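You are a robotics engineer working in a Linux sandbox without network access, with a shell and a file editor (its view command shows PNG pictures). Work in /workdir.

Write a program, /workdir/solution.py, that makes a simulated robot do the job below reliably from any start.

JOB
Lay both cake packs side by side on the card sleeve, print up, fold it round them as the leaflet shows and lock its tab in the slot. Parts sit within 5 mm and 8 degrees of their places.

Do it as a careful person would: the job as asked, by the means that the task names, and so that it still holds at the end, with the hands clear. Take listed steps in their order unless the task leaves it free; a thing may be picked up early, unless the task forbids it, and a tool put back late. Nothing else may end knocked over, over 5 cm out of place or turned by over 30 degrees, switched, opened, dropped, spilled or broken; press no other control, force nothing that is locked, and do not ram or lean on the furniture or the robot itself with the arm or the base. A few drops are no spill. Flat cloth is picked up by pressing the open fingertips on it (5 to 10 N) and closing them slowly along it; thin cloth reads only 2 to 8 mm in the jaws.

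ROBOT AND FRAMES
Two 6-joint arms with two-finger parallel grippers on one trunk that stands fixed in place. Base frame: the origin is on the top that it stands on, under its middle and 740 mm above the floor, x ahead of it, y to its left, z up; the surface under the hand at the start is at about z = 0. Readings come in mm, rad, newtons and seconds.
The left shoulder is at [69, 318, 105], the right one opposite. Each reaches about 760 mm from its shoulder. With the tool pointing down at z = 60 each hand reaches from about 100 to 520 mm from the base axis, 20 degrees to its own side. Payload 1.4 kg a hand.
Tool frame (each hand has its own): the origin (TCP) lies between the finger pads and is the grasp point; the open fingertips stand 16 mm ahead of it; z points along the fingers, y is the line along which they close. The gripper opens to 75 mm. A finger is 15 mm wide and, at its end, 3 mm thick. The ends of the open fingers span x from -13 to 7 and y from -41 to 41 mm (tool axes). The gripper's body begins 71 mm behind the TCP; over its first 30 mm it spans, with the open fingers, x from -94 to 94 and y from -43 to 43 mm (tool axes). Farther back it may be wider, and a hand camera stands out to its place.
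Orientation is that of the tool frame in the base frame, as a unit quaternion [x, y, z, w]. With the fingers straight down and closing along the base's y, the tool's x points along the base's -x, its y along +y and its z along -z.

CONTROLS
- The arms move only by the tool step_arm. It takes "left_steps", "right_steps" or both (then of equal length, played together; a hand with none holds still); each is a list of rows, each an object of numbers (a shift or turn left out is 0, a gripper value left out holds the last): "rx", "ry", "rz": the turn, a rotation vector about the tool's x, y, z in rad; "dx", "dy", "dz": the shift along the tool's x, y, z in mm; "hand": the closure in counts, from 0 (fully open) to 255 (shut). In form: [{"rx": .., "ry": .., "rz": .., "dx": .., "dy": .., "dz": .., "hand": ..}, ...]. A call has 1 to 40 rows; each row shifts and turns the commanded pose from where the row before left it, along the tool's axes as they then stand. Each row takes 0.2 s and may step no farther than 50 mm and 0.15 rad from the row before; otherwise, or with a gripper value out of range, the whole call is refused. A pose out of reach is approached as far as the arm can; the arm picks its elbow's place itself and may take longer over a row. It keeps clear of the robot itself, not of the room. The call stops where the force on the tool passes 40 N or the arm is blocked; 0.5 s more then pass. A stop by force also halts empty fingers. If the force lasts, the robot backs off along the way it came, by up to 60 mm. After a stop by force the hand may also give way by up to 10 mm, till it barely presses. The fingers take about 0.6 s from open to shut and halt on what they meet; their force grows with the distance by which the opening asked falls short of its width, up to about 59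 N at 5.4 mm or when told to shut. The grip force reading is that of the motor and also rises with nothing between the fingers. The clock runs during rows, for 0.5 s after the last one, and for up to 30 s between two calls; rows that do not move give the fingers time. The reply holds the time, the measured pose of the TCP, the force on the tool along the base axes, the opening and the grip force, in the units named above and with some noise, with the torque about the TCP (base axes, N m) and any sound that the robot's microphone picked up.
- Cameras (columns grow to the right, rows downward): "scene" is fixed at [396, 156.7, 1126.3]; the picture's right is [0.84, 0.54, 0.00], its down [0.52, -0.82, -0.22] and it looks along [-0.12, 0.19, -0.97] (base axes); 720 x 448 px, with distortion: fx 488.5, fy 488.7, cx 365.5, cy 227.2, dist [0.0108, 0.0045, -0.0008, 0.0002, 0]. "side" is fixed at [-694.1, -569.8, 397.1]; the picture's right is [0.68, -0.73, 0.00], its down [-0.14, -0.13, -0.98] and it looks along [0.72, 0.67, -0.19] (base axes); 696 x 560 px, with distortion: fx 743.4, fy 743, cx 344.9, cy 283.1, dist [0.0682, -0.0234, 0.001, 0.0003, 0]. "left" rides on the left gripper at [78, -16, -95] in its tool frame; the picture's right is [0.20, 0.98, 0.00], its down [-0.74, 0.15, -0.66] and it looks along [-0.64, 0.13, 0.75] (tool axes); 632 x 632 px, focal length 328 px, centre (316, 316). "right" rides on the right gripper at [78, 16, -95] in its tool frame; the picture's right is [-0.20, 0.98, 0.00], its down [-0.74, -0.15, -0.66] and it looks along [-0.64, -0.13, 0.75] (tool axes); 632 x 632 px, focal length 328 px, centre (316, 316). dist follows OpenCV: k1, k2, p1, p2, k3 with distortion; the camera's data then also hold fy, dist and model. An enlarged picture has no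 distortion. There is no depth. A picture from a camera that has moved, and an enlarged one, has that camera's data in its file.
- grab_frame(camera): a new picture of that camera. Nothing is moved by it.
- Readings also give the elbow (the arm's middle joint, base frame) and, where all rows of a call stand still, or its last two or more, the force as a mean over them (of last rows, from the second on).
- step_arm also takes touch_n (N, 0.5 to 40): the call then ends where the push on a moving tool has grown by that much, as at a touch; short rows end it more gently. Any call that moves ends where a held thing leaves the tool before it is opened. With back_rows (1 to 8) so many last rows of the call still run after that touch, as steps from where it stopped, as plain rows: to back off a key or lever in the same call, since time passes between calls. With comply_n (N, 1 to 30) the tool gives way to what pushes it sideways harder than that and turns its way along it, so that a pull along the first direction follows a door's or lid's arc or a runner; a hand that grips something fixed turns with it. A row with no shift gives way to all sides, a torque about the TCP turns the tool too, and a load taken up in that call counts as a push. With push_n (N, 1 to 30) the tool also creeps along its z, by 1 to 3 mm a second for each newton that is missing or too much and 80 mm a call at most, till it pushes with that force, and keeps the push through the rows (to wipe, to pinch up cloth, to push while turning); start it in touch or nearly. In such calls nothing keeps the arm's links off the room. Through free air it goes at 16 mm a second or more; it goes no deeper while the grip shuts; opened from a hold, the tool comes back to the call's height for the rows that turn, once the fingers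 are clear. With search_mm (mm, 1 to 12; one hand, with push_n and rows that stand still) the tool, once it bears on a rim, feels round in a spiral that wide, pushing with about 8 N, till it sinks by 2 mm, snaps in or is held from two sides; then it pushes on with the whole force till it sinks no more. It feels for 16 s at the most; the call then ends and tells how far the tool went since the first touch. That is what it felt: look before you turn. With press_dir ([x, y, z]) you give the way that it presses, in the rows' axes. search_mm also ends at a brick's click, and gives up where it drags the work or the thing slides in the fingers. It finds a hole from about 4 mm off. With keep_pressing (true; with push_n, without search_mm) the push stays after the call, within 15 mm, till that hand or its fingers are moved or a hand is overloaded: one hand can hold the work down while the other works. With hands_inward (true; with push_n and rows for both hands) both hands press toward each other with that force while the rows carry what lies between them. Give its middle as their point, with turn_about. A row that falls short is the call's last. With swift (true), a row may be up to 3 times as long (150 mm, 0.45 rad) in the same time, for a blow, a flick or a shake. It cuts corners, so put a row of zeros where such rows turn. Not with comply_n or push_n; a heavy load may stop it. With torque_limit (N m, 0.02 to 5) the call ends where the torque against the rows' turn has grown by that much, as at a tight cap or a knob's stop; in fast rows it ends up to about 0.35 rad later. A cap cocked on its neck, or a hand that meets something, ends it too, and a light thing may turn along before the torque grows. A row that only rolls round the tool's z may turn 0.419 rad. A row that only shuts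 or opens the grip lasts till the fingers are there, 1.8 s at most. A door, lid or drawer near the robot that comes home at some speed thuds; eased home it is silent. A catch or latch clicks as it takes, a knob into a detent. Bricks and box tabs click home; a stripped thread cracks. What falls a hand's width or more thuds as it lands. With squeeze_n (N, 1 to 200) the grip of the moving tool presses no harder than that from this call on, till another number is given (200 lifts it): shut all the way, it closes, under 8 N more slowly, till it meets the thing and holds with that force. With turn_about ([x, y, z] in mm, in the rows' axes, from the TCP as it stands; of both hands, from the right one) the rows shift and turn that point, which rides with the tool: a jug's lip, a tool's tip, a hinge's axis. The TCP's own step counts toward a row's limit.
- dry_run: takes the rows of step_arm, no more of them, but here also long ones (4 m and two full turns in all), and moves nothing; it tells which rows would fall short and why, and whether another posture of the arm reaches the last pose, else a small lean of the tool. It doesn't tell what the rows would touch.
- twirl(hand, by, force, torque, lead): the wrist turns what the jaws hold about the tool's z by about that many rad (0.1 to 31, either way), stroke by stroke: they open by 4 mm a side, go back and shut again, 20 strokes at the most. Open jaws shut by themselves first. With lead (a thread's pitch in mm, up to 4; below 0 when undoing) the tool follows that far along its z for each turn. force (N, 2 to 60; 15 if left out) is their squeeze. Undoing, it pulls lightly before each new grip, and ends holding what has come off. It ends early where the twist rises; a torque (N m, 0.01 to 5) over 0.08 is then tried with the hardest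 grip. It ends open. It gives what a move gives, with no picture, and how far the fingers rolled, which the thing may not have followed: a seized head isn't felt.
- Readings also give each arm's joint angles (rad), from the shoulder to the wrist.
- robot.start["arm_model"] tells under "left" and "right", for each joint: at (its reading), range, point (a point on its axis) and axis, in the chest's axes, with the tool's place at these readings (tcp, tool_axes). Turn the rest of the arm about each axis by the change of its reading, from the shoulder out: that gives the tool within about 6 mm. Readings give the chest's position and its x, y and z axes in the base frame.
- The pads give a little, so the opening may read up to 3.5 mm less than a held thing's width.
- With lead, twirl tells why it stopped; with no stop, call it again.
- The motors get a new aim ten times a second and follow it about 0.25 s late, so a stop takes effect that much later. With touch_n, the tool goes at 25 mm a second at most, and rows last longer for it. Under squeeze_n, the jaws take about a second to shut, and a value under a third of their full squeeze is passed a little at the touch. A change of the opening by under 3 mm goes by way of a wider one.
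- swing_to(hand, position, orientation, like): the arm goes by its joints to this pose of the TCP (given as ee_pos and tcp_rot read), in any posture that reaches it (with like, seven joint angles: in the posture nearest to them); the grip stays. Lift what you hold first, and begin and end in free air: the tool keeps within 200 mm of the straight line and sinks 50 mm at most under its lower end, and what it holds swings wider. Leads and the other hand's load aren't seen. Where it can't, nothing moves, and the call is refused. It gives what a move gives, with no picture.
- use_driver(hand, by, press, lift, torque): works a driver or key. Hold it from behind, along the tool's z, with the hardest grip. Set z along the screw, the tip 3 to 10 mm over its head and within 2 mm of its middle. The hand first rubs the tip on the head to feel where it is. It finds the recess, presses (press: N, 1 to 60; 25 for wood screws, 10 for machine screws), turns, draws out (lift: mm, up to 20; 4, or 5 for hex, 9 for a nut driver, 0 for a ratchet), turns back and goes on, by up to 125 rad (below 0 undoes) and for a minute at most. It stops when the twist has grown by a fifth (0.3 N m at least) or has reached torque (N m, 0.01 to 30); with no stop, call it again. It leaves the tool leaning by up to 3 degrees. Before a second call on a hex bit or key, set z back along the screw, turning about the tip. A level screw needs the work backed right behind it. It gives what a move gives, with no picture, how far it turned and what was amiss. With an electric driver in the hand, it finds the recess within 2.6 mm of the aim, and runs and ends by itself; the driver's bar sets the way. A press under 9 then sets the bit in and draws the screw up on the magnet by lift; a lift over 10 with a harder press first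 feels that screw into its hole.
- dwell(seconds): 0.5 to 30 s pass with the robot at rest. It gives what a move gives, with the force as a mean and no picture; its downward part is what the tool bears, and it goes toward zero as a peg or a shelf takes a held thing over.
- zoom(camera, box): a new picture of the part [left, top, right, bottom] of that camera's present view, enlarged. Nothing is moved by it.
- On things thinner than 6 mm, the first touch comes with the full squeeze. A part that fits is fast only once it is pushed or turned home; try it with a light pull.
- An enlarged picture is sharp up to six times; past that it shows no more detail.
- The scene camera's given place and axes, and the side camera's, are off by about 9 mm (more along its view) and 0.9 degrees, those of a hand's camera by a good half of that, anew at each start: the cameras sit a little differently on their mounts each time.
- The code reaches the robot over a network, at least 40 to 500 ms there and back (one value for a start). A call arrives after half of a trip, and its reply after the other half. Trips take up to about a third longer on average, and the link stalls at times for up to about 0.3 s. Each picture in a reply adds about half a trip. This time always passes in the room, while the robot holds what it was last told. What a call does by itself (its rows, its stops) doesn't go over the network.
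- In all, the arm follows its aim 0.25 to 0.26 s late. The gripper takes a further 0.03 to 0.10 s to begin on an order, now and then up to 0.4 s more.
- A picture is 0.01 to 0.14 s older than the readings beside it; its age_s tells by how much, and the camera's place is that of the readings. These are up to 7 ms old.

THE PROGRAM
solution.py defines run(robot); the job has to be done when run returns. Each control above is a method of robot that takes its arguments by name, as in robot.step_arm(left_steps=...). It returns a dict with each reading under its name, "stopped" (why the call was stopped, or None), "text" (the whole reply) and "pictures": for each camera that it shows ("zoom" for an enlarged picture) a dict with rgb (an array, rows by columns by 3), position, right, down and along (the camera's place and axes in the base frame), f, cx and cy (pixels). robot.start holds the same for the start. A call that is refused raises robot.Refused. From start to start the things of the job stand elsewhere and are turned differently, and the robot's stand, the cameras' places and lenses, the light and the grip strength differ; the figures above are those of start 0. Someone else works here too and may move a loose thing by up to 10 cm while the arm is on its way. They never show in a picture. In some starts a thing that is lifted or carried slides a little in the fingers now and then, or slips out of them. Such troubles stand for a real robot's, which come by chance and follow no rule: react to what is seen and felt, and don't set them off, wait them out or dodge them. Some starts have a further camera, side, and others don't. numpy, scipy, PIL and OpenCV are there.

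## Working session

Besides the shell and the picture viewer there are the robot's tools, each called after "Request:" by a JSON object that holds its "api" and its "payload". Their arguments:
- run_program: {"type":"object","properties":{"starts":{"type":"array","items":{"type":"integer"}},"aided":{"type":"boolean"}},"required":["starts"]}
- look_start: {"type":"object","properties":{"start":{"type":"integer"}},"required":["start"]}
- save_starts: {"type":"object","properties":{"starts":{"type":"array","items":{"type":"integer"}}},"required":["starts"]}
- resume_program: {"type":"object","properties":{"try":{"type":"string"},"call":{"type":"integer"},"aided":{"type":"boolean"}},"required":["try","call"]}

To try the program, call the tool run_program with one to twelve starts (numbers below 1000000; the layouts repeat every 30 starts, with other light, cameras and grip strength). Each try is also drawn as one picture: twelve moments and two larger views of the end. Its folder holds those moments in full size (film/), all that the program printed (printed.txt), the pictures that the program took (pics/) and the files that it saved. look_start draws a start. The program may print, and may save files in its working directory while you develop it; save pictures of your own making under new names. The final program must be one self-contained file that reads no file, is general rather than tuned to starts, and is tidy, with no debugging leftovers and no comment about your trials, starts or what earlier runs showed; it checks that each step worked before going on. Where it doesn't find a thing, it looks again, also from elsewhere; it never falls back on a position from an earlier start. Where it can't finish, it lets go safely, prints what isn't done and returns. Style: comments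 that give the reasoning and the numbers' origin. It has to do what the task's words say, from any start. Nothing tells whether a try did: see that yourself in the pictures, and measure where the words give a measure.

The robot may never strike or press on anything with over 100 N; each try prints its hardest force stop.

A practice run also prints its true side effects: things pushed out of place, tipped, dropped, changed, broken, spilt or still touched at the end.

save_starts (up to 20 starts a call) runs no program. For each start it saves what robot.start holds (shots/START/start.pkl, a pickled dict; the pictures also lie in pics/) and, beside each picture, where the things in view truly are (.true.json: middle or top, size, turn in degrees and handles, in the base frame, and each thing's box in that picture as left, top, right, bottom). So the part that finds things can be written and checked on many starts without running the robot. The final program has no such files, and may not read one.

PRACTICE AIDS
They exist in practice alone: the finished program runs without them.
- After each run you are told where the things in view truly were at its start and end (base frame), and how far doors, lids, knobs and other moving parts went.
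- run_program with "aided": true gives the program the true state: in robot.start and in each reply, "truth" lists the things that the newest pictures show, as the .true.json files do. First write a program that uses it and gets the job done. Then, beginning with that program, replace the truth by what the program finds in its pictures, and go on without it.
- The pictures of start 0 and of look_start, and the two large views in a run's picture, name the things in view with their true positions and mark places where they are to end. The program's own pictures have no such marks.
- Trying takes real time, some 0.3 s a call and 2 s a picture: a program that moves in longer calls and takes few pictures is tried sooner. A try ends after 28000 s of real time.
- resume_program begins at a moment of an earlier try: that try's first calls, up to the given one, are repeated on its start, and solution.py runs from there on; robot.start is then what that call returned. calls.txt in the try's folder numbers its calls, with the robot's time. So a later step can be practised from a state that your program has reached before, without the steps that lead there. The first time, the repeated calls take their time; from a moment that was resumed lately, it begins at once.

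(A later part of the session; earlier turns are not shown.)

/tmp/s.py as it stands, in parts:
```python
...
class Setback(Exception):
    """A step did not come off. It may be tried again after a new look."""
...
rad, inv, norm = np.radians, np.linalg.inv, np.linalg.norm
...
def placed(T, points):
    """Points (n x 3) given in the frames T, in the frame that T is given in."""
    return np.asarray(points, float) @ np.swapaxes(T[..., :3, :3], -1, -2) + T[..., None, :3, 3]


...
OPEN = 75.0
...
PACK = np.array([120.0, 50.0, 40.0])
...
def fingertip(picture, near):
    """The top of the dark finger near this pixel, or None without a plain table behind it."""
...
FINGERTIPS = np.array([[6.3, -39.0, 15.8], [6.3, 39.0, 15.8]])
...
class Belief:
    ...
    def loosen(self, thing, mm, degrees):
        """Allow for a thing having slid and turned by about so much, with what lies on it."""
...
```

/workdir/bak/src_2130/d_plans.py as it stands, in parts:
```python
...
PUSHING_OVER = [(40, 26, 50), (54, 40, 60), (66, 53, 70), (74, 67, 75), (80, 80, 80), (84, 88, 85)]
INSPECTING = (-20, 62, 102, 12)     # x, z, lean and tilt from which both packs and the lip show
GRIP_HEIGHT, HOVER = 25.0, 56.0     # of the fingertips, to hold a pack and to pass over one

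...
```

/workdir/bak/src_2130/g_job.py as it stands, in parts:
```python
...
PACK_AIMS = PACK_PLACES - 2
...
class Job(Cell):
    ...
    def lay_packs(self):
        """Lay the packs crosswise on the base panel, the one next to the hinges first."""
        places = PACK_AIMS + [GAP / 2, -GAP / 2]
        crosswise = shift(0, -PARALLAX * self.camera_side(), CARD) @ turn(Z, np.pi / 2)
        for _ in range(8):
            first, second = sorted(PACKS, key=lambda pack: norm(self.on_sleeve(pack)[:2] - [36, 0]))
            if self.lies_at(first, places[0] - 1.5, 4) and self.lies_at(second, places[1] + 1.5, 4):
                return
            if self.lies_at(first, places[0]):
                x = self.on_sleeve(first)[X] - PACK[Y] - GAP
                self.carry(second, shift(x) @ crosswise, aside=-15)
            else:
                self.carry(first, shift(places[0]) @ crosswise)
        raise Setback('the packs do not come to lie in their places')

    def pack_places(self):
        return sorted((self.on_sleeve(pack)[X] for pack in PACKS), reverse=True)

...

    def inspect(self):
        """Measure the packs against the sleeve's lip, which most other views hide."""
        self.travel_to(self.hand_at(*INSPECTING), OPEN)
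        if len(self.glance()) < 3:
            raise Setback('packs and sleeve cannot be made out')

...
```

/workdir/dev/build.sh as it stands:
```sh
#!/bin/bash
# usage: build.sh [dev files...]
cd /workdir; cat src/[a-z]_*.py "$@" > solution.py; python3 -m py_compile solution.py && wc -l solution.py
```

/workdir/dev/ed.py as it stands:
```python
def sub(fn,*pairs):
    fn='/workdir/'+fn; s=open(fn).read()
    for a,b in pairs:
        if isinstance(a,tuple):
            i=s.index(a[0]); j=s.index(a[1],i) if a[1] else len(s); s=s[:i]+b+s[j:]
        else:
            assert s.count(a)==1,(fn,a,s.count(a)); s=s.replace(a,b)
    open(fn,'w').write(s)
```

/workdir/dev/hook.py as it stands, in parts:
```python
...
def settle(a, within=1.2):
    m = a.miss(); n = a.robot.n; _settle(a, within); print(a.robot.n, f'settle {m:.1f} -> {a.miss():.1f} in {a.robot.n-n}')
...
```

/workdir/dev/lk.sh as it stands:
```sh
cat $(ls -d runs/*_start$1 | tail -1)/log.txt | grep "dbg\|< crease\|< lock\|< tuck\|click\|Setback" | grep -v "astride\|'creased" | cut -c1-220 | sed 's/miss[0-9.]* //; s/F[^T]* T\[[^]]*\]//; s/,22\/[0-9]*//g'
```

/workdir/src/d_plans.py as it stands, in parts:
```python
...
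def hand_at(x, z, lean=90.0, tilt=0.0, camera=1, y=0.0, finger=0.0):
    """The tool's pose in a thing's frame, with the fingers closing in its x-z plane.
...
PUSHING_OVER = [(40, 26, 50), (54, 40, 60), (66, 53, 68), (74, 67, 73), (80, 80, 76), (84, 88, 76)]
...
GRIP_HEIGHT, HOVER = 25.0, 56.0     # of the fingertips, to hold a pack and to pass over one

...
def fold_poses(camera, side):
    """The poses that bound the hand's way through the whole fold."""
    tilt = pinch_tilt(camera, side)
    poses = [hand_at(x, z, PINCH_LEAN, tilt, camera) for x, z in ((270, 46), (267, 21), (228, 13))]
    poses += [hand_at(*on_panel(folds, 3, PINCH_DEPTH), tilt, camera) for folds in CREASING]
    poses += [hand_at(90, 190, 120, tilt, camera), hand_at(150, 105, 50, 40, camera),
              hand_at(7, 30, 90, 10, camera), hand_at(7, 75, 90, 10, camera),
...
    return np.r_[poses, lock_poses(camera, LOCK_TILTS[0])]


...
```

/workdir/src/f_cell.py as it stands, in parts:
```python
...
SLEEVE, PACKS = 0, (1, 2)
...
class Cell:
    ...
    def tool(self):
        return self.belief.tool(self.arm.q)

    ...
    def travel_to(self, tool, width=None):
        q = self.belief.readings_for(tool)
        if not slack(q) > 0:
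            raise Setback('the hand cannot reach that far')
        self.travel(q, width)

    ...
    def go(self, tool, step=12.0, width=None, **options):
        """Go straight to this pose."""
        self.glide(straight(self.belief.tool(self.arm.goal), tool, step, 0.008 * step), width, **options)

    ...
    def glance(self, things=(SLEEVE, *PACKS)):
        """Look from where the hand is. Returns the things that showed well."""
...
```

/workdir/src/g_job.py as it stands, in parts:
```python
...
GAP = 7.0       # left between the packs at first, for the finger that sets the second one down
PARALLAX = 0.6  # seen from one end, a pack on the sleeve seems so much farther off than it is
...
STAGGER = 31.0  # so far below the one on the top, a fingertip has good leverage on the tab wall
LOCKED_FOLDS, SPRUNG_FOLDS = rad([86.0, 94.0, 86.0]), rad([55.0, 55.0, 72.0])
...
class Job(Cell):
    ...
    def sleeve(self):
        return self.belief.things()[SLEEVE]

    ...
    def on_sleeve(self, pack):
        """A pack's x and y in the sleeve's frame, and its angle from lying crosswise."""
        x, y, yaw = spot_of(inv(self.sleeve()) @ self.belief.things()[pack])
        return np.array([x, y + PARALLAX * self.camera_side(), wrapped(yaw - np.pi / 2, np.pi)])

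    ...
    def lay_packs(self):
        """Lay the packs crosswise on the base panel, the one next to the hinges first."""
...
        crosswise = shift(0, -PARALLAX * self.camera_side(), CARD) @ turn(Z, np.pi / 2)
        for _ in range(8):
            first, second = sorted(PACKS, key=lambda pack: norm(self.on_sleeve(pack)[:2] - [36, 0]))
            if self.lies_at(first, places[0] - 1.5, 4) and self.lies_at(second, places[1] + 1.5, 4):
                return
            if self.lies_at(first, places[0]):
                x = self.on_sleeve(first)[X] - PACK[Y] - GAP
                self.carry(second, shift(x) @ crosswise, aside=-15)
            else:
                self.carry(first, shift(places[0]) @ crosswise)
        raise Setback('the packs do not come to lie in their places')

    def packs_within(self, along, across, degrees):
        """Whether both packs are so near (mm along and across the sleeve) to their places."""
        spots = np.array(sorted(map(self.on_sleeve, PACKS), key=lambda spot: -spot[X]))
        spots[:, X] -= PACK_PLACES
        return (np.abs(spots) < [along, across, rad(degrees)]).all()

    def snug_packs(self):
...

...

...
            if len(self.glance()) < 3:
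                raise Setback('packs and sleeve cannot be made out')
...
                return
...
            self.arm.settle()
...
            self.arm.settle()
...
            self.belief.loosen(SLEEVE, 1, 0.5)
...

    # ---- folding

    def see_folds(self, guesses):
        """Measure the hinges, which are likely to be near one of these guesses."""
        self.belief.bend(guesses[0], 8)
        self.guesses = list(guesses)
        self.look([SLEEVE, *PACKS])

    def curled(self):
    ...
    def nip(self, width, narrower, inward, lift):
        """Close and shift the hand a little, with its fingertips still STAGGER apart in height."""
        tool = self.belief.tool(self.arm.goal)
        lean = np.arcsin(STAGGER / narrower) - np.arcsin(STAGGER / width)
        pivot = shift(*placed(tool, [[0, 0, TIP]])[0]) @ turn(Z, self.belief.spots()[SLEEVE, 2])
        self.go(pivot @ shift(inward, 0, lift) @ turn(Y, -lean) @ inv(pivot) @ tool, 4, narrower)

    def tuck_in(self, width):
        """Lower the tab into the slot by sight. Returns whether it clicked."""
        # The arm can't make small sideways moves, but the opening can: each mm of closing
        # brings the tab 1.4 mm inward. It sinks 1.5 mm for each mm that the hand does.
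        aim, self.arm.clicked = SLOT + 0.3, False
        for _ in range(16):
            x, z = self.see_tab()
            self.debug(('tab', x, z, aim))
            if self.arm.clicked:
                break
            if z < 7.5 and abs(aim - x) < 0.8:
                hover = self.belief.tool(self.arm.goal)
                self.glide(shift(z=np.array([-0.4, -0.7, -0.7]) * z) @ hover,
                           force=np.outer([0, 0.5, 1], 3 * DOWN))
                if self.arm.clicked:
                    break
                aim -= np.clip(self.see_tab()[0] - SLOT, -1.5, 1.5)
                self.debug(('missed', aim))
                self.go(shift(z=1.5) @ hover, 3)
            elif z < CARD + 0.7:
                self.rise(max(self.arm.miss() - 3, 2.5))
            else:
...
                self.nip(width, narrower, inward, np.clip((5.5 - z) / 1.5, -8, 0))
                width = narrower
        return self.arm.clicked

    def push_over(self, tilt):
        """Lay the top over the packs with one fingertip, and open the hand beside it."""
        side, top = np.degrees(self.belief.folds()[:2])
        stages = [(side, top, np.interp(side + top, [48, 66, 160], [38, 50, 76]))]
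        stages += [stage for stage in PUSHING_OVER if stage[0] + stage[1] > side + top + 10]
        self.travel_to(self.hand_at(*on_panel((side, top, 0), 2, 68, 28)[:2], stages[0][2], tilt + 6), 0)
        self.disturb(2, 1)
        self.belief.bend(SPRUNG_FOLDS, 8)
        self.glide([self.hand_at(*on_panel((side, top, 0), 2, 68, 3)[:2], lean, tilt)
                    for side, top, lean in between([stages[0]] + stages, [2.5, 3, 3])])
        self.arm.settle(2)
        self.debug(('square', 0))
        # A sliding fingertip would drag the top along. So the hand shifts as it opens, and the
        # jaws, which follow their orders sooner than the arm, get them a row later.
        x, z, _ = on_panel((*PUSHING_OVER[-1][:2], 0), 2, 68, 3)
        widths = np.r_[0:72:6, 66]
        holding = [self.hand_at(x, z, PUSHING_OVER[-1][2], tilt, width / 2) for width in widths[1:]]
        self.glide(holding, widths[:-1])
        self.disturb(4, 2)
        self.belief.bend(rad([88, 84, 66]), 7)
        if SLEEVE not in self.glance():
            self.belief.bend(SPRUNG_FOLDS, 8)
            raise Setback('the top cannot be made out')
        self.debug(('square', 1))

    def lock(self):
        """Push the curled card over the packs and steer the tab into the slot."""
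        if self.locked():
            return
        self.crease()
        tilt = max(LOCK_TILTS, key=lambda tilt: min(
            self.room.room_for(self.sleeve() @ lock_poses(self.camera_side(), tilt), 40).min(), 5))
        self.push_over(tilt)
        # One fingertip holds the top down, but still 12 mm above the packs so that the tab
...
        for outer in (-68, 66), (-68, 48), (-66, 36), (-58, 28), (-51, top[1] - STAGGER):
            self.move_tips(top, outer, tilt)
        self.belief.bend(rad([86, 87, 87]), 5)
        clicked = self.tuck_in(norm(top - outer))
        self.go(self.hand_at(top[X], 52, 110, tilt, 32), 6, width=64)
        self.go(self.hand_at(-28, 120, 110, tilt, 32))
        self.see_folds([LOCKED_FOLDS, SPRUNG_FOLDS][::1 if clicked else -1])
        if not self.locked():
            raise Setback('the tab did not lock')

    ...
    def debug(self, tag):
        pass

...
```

Request:
{"api": "resume_program", "payload": {"try": "062_start75", "call": 155, "aided": true}}

```text
start 75: the program ran to its end; ended at 480 s after 105 calls; force stops 0; side effects: none; picture: runs/064_start75/film.png
truly, at the start (base frame, mm): card sleeve middle [227.0, 326.0, 1.0], turned -158.0 degrees; cake pack middle [307.0, 492.0, 20.0], turned -89.0 degrees; cake pack middle [528.0, 436.0, 20.0], turned 62.0 degrees; card sleeve side wall middle [151.0, 295.0, 1.0], turned to -0.0 degrees (shut 90.0, open 0.0); card sleeve top panel middle [81.0, 266.0, 1.0], turned to -0.0 degrees (shut 90.0, open 0.0); card sleeve tab wall middle [13.0, 238.0, 8.0], turned to 20.0 degrees (shut 90.0, open 0.0); twin pack leaflet middle [342.0, 126.0, 133.0], turned -136.0 degrees
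truly, at the end (base frame, mm): card sleeve middle [428.0, 557.0, 1.0], turned 143.0 degrees; cake pack middle [444.0, 547.0, 22.0], turned -127.0 degrees; cake pack middle [403.0, 576.0, 22.0], turned 53.0 degrees; card sleeve top panel middle [422.0, 562.0, 44.0], turned to 92.0 degrees (shut 90.0, open 0.0); card sleeve side wall middle [379.0, 593.0, 23.0], turned to 87.9 degrees (shut 90.0, open 0.0); card sleeve tab wall middle [465.0, 530.0, 23.0], turned to 88.6 degrees (shut 90.0, open 0.0); twin pack leaflet middle [342.0, 126.0, 133.0], turned -136.0 degrees
truly, parts that move: card sleeve side wall turns from 90 (shut) to 0 (open) degrees: -0 at the start, -0 to 100.3 on the way, 87.9 at the end; card sleeve top panel turns from 90 (shut) to 0 (open) degrees: -0 at the start, -0.1 to 92 on the way, 92 at the end; card sleeve tab wall turns from 90 (shut) to 0 (open) degrees: 20 at the start, 19.5 to 140.4 on the way, 88.6 at the end
Setback: the tab did not lock
END 260 calls 566s T[428 557 143] f[88, 92, 89] P(-18.8,-1.6,22/90) P(31.4,-0.1,22/90) | B[434 556 144] f[87 92 88] P(-17.0,-1.8,22/90) P(32.5,-1.1,22/90)
```

```bash
cd /workdir; bash dev/lk.sh 75 | cut -c1-200
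```

```text
168 dbg ('pinched', 0) B[206.7   0.6  88.7] A[208.1   0.6  87.7] w1.7  tilt1 f[16, 13, 22] P(-21.8,-2.3 tilt1) P(31.4,-0.7 tilt1)
185 < crease B[32.1 51.2 79.8] A[ 67.3  -3.7 116.7] w75.0  f[40, 23, 67] P(-21.8,-2.3) P(30.6,-1.3)
189 dbg square [0] true [-76.6  26.2] B[-2.8 -1.  56.8] A[-2.8 -1.  56.8] w0.0  f[100, 70, 67] P(-23.2,-2.0) P(27.8,-0.8)
192 dbg square [1. 2.] true [-75.9  20.3] B[-62.5  -1.   73.7] A[ 1.5 -0.9 57.1] w66.1  f[100, 72, 67] P(-22.4,-1.5) P(27.8,-0.8)
198 dbg tab [-52.2   8.6 -46.2] true [-52.7   8. ] B[-54.1   2.2  24.6] A[ 1.5  1.6 54.8] w63.3  f[94, 82, 90] P(-22.4,-1.5) P(27.8,-0.8)
200 dbg tab [-49.7  10.4 -46.2] true [-49.8   9.7] B[-52.    1.3  24.8] A[ 2.2  0.6 55.2] w62.2  f[93, 82, 93] P(-22.4,-1.5) P(27.2,-0.0)
202 dbg tab [-49.4   2.5 -46.2] true [-49.1   1.9] B[-51.5   2.   20.6] A[ 2.7  1.2 51.1] w62.2  f[92, 87, 90] P(-22.4,-1.5) P(27.8,-0.8)
204 dbg tab [-49.1   2.6 -46.2] true [-48.9   2.1] B[-51.5   2.3  20.9] A[ 2.7  1.5 51.4] w62.2  f[92, 87, 90] P(-23.2,-2.0) P(27.0,-1.4)
206 dbg tab [-48.3   4.6 -46.2] true [-48.3   4.1] B[-50.8   2.6  22.1] A[ 3.2  2.1 52.9] w62.2  f[92, 86, 92] P(-22.4,-1.9) P(27.8,-0.3)
208 dbg tab [-48.2   4.8 -46.2] true [-48.2   4.3] B[-51.2   2.6  22.2] A[ 3.   2.1 52.7] w62.2  f[92, 86, 92] P(-22.4,-1.9) P(28.4,-1.1)
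210 dbg tab [-48.2   4.9 -46.2] true [-48.2   4.3] B[-50.8   2.6  22.6] A[ 3.4  2.  53.1] w62.2  f[92, 86, 92] P(-22.4,-1.9) P(27.8,-0.3)
212 dbg tab [-48.2   4.9 -46.2] true [-48.2   4.5] B[-50.9   2.7  22.6] A[ 3.4  2.2 53. ] w62.2  f[92, 86, 92] P(-21.8,-2.6) P(27.6,-1.7)
214 dbg tab [-48.3   4.9 -46.2] true [-48.2   4.5] B[-51.1   2.6  22.6] A[ 3.   2.3 53.2] w62.2  f[92, 86, 92] P(-22.4,-1.9) P(27.8,-0.3)
216 dbg tab [-48.3   4.9 -46.2] true [-48.2   4.5] B[-50.8   2.7  22.6] A[ 3.4  2.6 53.2] w62.2  f[92, 86, 92] P(-22.4,-1.9) P(27.0,-0.9)
218 dbg tab [-48.2   4.8 -46.2] true [-48.2   4.5] B[-50.7   2.5  22.1] A[ 3.4  2.5 52.8] w62.2  f[92, 86, 92] P(-22.4,-1.9) P(28.4,-1.1)
220 dbg tab [-48.2   4.9 -46.2] true [-48.2   4.5] B[-50.9   2.2  22.4] A[ 3.3  2.1 52.8] w62.2  f[92, 86, 92] P(-21.0,-2.0) P(28.4,-1.1)
222 dbg tab [-48.2   4.9 -46.2] true [-48.2   4.5] B[-50.9   2.1  22.7] A[ 3.3  2.1 53.2] w62.2  f[92, 86, 92] P(-21.6,-1.2) P(27.8,-0.3)
224 dbg tab [-48.1   5.1 -46.2] true [-48.1   4.7] B[-50.5   1.8  22.6] A[ 3.6  2.  53.2] w62.2  f[92, 86, 92] P(-22.4,-1.9) P(27.8,-0.3)
226 dbg tab [-49.3   9.6 -46.2] true [-49.2   9.3] B[-51.9   1.8  23.9] A[-0.3  1.7 54.4] w59.9  f[93, 82, 94] P(-18.8,-1.6) P(31.4,-0.1)
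228 dbg tab [-47.4   3.4 -46.2] true [-47.4   3. ] B[-50.    2.3  20.9] A[ 1.5  2.  51.6] w59.9  f[91, 88, 90] P(-18.8,-1.6) P(31.4,-0.1)
229 < tuck_in B[-49.    3.   20.4] A[ 2.3  3.  51.3] w59.9  f[88, 90, 90] P(-18.8,-1.6) P(31.4,-0.1)
Setback: the tab did not lock
237 < crease B[-20.2  61.9 157.3] A[ 50.2  55.2 182.4] w75.0  f[59, 53, 72] P(-18.8,-1.6) P(31.4,-0.1)
241 dbg square [0] true [-65.3  21.3] B[-2.5 -0.3 58.1] A[-2.5 -0.3 58.1] w0.0  f[90, 81, 72] P(-18.8,-1.6) P(31.4,-0.1)
244 dbg square [1. 5.] true [-66.  12.] B[-59.9   0.9  70.2] A[ 4.4  1.2 54.8] w66.1  f[94, 82, 71] P(-18.8,-1.6) P(31.4,-0.1)
250 dbg tab [-51.2  13.6 -46.2] true [-51.2  13.2] B[-51.6   2.4  25.6] A[ 3.6  1.9 56.5] w63.3  f[86, 87, 86] P(-18.8,-1.6) P(31.4,-0.1)
252 dbg tab [-47.9   5.3 -46.2] true [-47.8   4.8] B[-49.5   2.8  21. ] A[ 1.9  2.  52.3] w60.2  f[86, 92, 86] P(-18.8,-1.6) P(31.4,-0.1)
254 dbg tab [-45.5   3.1 -46.2] true [-45.5   2.6] B[-48.    3.1  20.4] A[ 0.9  2.2 51. ] w57.7  f[87, 92, 90] P(-18.8,-1.6) P(31.4,-0.1)
    255 heard: click
255 < tuck_in B[-49.2   3.2  18.2] A[-0.1  2.4 49.1] w58.0  f[88, 92, 89] P(-18.8,-1.6) P(31.4,-0.1)
259 < lock B[-109.7   22.4  112.5] A[-36.7   8.6 123. ] w75.0  f[88, 92, 89] P(-18.8,-1.6) P(31.4,-0.1)
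```

```bash
cd /workdir; python3 - <<'EOF'
import sys; sys.path.insert(0,'dev')
from ed import sub
sub('src/d_plans.py',
("INSPECTING = (-20, 62, 102, 12)     # x, z, lean and tilt from which both packs and the lip show\n",
 "NUDGING = 114.0, 12.0   # lean and tilt with one fingertip beside a pack and the other above both\n"),
("""              hand_at(7, 30, 90, 10, camera), hand_at(7, 75, 90, 10, camera),
              hand_at(*INSPECTING, camera)]
""", """              hand_at(7, 30, 90, 10, camera), hand_at(7, 75, 90, 10, camera),
              hand_at(-20, 72, *NUDGING, camera)]
"""))
sub('src/g_job.py',
(("# The hinges' spring leans", "STAGGER ="), """FIRST_PLACE = 35.0      # the pack next to the hinges is laid right up to the first of them
# The hinges' spring leans the locked sleeve over till its tab wall bears on the far pack. So that
# pack goes as near to the slot as it safely can; 2.5 mm nearer, it would bar the tab's way.
FAR_PLACE = -19.0
"""),
("        places = PACK_AIMS + [GAP / 2, -GAP / 2]\n", "        places = FIRST_PLACE, FIRST_PLACE - PACK[Y] - GAP\n"),
(("    def pack_places(self):", "    def packs_within"), ""),
(("    def inspect(self):", "    # ---- folding"), '''    def snug_packs(self):
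        """Nudge the far pack off the slot. The side wall will bring the near one up to it."""
        pack = min(PACKS, key=lambda pack: self.on_sleeve(pack)[X])

        def beside(x, z):
            return self.hand_at(x - PACK[Y] / 2, z, *NUDGING, -OPEN / 2)

        # From here both packs show, and the sleeve's lip, which most other views hide.
        self.travel_to(beside(-31, 58), OPEN)
        for nudges in range(4):
            if len(self.glance()) < 3:
                raise Setback('packs and sleeve cannot be made out')
            x = self.on_sleeve(pack)[X]
            if x > FAR_PLACE - 1.2 or nudges == 3:
                return
            self.go(beside(min(x - 7, -31), 46), 6)
            self.go(beside(x - 7, 20), 6)
            self.arm.settle()
            self.go(beside(FAR_PLACE + 0.5 * nudges, 20), 2)
            self.arm.settle()
            self.debug(('square', 2, x))
            self.go(beside(-31, 58), 6)
            self.belief.loosen(SLEEVE, 1, 0.5)
            self.belief.loosen(pack, 3, 1.5)

'''),
(("                # The hand as a whole takes back", "                self.nip(width"), """                narrower = np.clip(width - np.clip((aim - x) / 1.4, -4, 4), 42, 66)
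                inward = min(aim - x, 3) if width == narrower == 42 else 0
"""),
("with one fingertip. Returns where (x, z) that should be.\"\"\"", "with one fingertip, and open the hand beside it.\"\"\""),
(("        x = placed(inv(self.sleeve()) @ self.tool(), FINGERTIPS * [1,", "    def lock(self)"), "        self.debug(('square', 1))\n\n"),
("""        top = self.push_over(tilt)
        # The other fingertip comes down beyond the tab wall's hinge and bends that square.
""", """        self.push_over(tilt)
        # One fingertip holds the top down, but still 12 mm above the packs so that the tab
        # clears the lip. The other comes down beyond the tab wall's hinge and bends that square.
        top = np.array([-3.0, 56.0])
"""),
("self.hand_at(-5, 52, 110, tilt, 32)", "self.hand_at(top[X], 52, 110, tilt, 32)"))
EOF
grep -n "PACK_AIMS\|INSPECTING\|pack_places" src/*.py; dev/build.sh dev/hook.py
```

```text
2253 solution.py
```

Request:
{"api": "run_program", "payload": {"starts": [73,75,76,78,84,85], "aided": true}}

```text
start 73: the program ran to its end; ended at 433 s after 233 calls; force stops 0; side effects: none; picture: runs/065_start73/film.png
truly, at the start (base frame, mm): card sleeve middle [237.0, 332.0, 1.0], turned -143.0 degrees; cake pack middle [342.0, 441.0, 20.0], turned 118.0 degrees; cake pack middle [431.0, 338.0, 20.0], turned -102.0 degrees; card sleeve side wall middle [171.0, 283.0, 1.0], turned to -0.0 degrees (shut 90.0, open 0.0); twin pack leaflet middle [292.0, 51.0, 133.0], turned -140.0 degrees; card sleeve top panel middle [111.0, 238.0, 1.0], turned to -0.0 degrees (shut 90.0, open 0.0); card sleeve tab wall middle [52.0, 194.0, 8.0], turned to 20.0 degrees (shut 90.0, open 0.0)
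truly, at the end (base frame, mm): card sleeve middle [424.0, 502.0, 1.0], turned 126.0 degrees; cake pack middle [406.0, 527.0, 22.0], turned -144.0 degrees; cake pack middle [436.0, 487.0, 22.0], turned 36.0 degrees; twin pack leaflet middle [292.0, 51.0, 133.0], turned -140.0 degrees; card sleeve top panel middle [419.0, 508.0, 45.0], turned to 90.6 degrees (shut 90.0, open 0.0); card sleeve side wall middle [388.0, 551.0, 23.0], turned to 89.3 degrees (shut 90.0, open 0.0); card sleeve tab wall middle [451.0, 465.0, 23.0], turned to 90.2 degrees (shut 90.0, open 0.0)
truly, parts that move: card sleeve side wall turns from 90 (shut) to 0 (open) degrees: -0 at the start, -0.1 to 96.6 on the way, 89.3 at the end; card sleeve top panel turns from 90 (shut) to 0 (open) degrees: -0 at the start, -0.4 to 90.6 on the way, 90.6 at the end; card sleeve tab wall turns from 90 (shut) to 0 (open) degrees: 20 at the start, 19.3 to 139.3 on the way, 90.2 at the end
Both packs are in the sleeve, and its tab is locked.
END 233 calls 568s T[424 502 126] f[89, 91, 90] P(30.8,-0.1,22/90) P(-19.2,-0.9,22/90) | B[429 497 126] f[89 91 90] P(31.3,-1.0,22/90) P(-18.4,-1.3,22/90)

start 75: the program ran to its end; ended at 429 s after 241 calls; force stops 0; side effects: none; picture: runs/065_start75/film.png
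truly, at the start (base frame, mm): card sleeve middle [227.0, 326.0, 1.0], turned -158.0 degrees; cake pack middle [307.0, 492.0, 20.0], turned -89.0 degrees; cake pack middle [528.0, 436.0, 20.0], turned 62.0 degrees; card sleeve side wall middle [151.0, 295.0, 1.0], turned to -0.0 degrees (shut 90.0, open 0.0); card sleeve top panel middle [81.0, 266.0, 1.0], turned to -0.0 degrees (shut 90.0, open 0.0); card sleeve tab wall middle [13.0, 238.0, 8.0], turned to 20.0 degrees (shut 90.0, open 0.0); twin pack leaflet middle [342.0, 126.0, 133.0], turned -136.0 degrees
truly, at the end (base frame, mm): card sleeve middle [440.0, 544.0, 1.0], turned 133.0 degrees; cake pack middle [451.0, 533.0, 22.0], turned -137.0 degrees; cake pack middle [416.0, 570.0, 22.0], turned 43.0 degrees; card sleeve top panel middle [432.0, 553.0, 44.0], turned to 95.5 degrees (shut 90.0, open 0.0); card sleeve side wall middle [397.0, 590.0, 23.0], turned to 84.4 degrees (shut 90.0, open 0.0); card sleeve tab wall middle [470.0, 512.0, 23.0], turned to 85.3 degrees (shut 90.0, open 0.0); twin pack leaflet middle [342.0, 126.0, 133.0], turned -136.0 degrees
truly, parts that move: card sleeve side wall turns from 90 (shut) to 0 (open) degrees: -0 at the start, -0 to 90.1 on the way, 84.4 at the end; card sleeve top panel turns from 90 (shut) to 0 (open) degrees: -0 at the start, -0.1 to 95.5 on the way, 95.5 at the end; card sleeve tab wall turns from 90 (shut) to 0 (open) degrees: 20 at the start, 19.7 to 141.3 on the way, 85.3 at the end
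Both packs are in the sleeve, and its tab is locked.
END 241 calls 576s T[440 544 133] f[84, 96, 85] P(-15.5,-0.5,22/90) P(35.4,-0.2,22/90) | B[445 545 134] f[84 96 85] P(-15.7,-1.2,22/89) P(34.9,-1.0,22/90)

start 76: the program ran to its end; ended at 436 s after 242 calls; force stops 0; side effects: none; picture: runs/065_start76/film.png
truly, at the start (base frame, mm): card sleeve middle [266.0, 244.0, 1.0], turned -150.0 degrees; cake pack middle [323.0, 477.0, 20.0], turned -58.0 degrees; cake pack middle [594.0, 417.0, 20.0], turned 93.0 degrees; twin pack leaflet middle [459.0, 61.0, 133.0], turned -121.0 degrees; card sleeve side wall middle [195.0, 203.0, 1.0], turned to -0.0 degrees (shut 90.0, open 0.0); card sleeve top panel middle [129.0, 166.0, 1.0], turned to -0.0 degrees (shut 90.0, open 0.0); card sleeve tab wall middle [65.0, 129.0, 8.0], turned to 20.0 degrees (shut 90.0, open 0.0)
truly, at the end (base frame, mm): card sleeve middle [355.0, 416.0, 1.0], turned 115.0 degrees; cake pack middle [341.0, 446.0, 22.0], turned -155.0 degrees; cake pack middle [363.0, 402.0, 22.0], turned 25.0 degrees; twin pack leaflet middle [459.0, 61.0, 133.0], turned -121.0 degrees; card sleeve tab wall middle [374.0, 376.0, 23.0], turned to 86.2 degrees (shut 90.0, open 0.0); card sleeve top panel middle [350.0, 426.0, 44.0], turned to 95.1 degrees (shut 90.0, open 0.0); card sleeve side wall middle [328.0, 473.0, 23.0], turned to 84.7 degrees (shut 90.0, open 0.0)
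truly, parts that move: card sleeve side wall turns from 90 (shut) to 0 (open) degrees: -0 at the start, -0.1 to 92 on the way, 84.7 at the end; card sleeve top panel turns from 90 (shut) to 0 (open) degrees: -0 at the start, -0.1 to 95.1 on the way, 95.1 at the end; card sleeve tab wall turns from 90 (shut) to 0 (open) degrees: 20 at the start, 19.5 to 139.7 on the way, 86.2 at the end
Setback: packs and sleeve cannot be made out
Both packs are in the sleeve, and its tab is locked.
END 242 calls 594s T[355 416 115] f[85, 95, 86] P(33.1,0.0,22/90) P(-16.1,-1.3,22/90) | B[353 418 116] f[84 96 85] P(34.4,-0.2,22/90) P(-15.6,-1.5,22/90)

start 78: the program ran to its end; ended at 430 s after 240 calls; force stops 0; side effects: none; picture: runs/065_start78/film.png
truly, at the start (base frame, mm): card sleeve middle [197.0, 407.0, 1.0], turned -106.0 degrees; cake pack middle [362.0, 257.0, 20.0], turned -36.0 degrees; cake pack middle [424.0, 450.0, 20.0], turned -51.0 degrees; twin pack leaflet middle [360.0, -29.0, 133.0], turned -139.0 degrees; card sleeve side wall middle [174.0, 328.0, 1.0], turned to -0.0 degrees (shut 90.0, open 0.0); card sleeve top panel middle [153.0, 256.0, 1.0], turned to -0.0 degrees (shut 90.0, open 0.0)
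truly, at the end (base frame, mm): card sleeve middle [412.0, 484.0, 1.0], turned 134.0 degrees; cake pack middle [423.0, 473.0, 22.0], turned 44.0 degrees; cake pack middle [390.0, 511.0, 22.0], turned -136.0 degrees; card sleeve tab wall middle [444.0, 451.0, 23.0], turned to 87.7 degrees (shut 90.0, open 0.0); card sleeve top panel middle [406.0, 490.0, 44.0], turned to 92.1 degrees (shut 90.0, open 0.0); twin pack leaflet middle [360.0, -29.0, 133.0], turned -139.0 degrees; card sleeve side wall middle [370.0, 528.0, 23.0], turned to 87.9 degrees (shut 90.0, open 0.0)
truly, parts that move: card sleeve side wall turns from 90 (shut) to 0 (open) degrees: -0 at the start, -0.1 to 95.1 on the way, 87.9 at the end; card sleeve top panel turns from 90 (shut) to 0 (open) degrees: -0 at the start, -0.3 to 92.1 on the way, 92.1 at the end; card sleeve tab wall turns from 90 (shut) to 0 (open) degrees: 20 at the start, 19.6 to 141.2 on the way, 87.7 at the end
Setback: packs and sleeve cannot be made out
Both packs are in the sleeve, and its tab is locked.
END 240 calls 583s T[412 484 134] f[88, 92, 88] P(-15.6,-0.3,22/90) P(34.7,-2.9,22/90) | B[421 482 134] f[89 91 89] P(-17.4,-0.8,22/90) P(33.2,-2.7,22/90)

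start 84: the program ran to its end; ended at 359 s after 186 calls; force stops 0; side effects: none; picture: runs/065_start84/film.png
truly, at the start (base frame, mm): card sleeve middle [239.0, 244.0, 1.0], turned 131.0 degrees; cake pack middle [264.0, 397.0, 20.0], turned -53.0 degrees; cake pack middle [372.0, 430.0, 20.0], turned -41.0 degrees; card sleeve tab wall middle [86.0, 418.0, 8.0], turned to 20.0 degrees (shut 90.0, open 0.0); twin pack leaflet middle [361.0, -6.0, 133.0], turned -145.0 degrees; card sleeve top panel middle [135.0, 362.0, 1.0], turned to -0.0 degrees (shut 90.0, open 0.0); card sleeve side wall middle [184.0, 306.0, 1.0], turned to -0.0 degrees (shut 90.0, open 0.0)
truly, at the end (base frame, mm): card sleeve middle [365.0, 415.0, 1.0], turned 113.0 degrees; cake pack middle [374.0, 401.0, 22.0], turned -157.0 degrees; cake pack middle [353.0, 446.0, 22.0], turned 23.0 degrees; card sleeve tab wall middle [383.0, 374.0, 23.0], turned to 88.7 degrees (shut 90.0, open 0.0); card sleeve top panel middle [362.0, 423.0, 44.0], turned to 92.4 degrees (shut 90.0, open 0.0); card sleeve side wall middle [342.0, 472.0, 23.0], turned to 87.5 degrees (shut 90.0, open 0.0); twin pack leaflet middle [361.0, -6.0, 133.0], turned -145.0 degrees
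truly, parts that move: card sleeve tab wall turns from 90 (shut) to 0 (open) degrees: 20 at the start, 19.8 to 140.1 on the way, 88.7 at the end; card sleeve top panel turns from 90 (shut) to 0 (open) degrees: -0 at the start, -0.1 to 92.4 on the way, 92.4 at the end; card sleeve side wall turns from 90 (shut) to 0 (open) degrees: -0 at the start, -0 to 93.8 on the way, 87.5 at the end
Both packs are in the sleeve, and its tab is locked.
END 186 calls 491s T[365 415 113] f[88, 92, 89] P(-16.4,-2.8,22/90) P(33.2,-1.1,22/90) | B[363 425 112] f[87 93 88] P(-16.5,-3.3,22/90) P(33.7,-0.8,22/90)

start 85: the program ran to its end; ended at 452 s after 232 calls; force stops 0; side effects: none; picture: runs/065_start85/film.png
truly, at the start (base frame, mm): card sleeve middle [128.0, 188.0, 1.0], turned -169.0 degrees; cake pack middle [286.0, 320.0, 20.0], turned 121.0 degrees; cake pack middle [371.0, 451.0, 20.0], turned 163.0 degrees; twin pack leaflet middle [414.0, 54.0, 133.0], turned -119.0 degrees; card sleeve side wall middle [47.0, 172.0, 1.0], turned to -0.0 degrees (shut 90.0, open 0.0)
truly, at the end (base frame, mm): card sleeve middle [353.0, 451.0, 1.0], turned 122.0 degrees; cake pack middle [364.0, 436.0, 22.0], turned -148.0 degrees; cake pack middle [335.0, 477.0, 22.0], turned -148.0 degrees; card sleeve tab wall middle [377.0, 412.0, 23.0], turned to 88.0 degrees (shut 90.0, open 0.0); twin pack leaflet middle [414.0, 54.0, 133.0], turned -119.0 degrees; card sleeve top panel middle [348.0, 458.0, 44.0], turned to 92.3 degrees (shut 90.0, open 0.0); card sleeve side wall middle [320.0, 503.0, 23.0], turned to 87.6 degrees (shut 90.0, open 0.0)
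truly, parts that move: card sleeve side wall turns from 90 (shut) to 0 (open) degrees: -0 at the start, -0.1 to 94.9 on the way, 87.6 at the end; card sleeve top panel turns from 90 (shut) to 0 (open) degrees: -0 at the start, -0.4 to 92.3 on the way, 92.3 at the end; card sleeve tab wall turns from 90 (shut) to 0 (open) degrees: 20 at the start, 19.5 to 139 on the way, 88 at the end
Setback: stopped in row 9 (left hand): the held thing left the tool; the commanded pose is now the measured one
Both packs are in the sleeve, and its tab is locked.
END 232 calls 599s T[353 451 122] f[88, 92, 88] P(-18.5,-1.4,22/90) P(31.6,1.5,22/90) | B[346 446 123] f[87 93 87] P(32.5,0.9,22/90) P(-17.6,-1.3,22/90)
```

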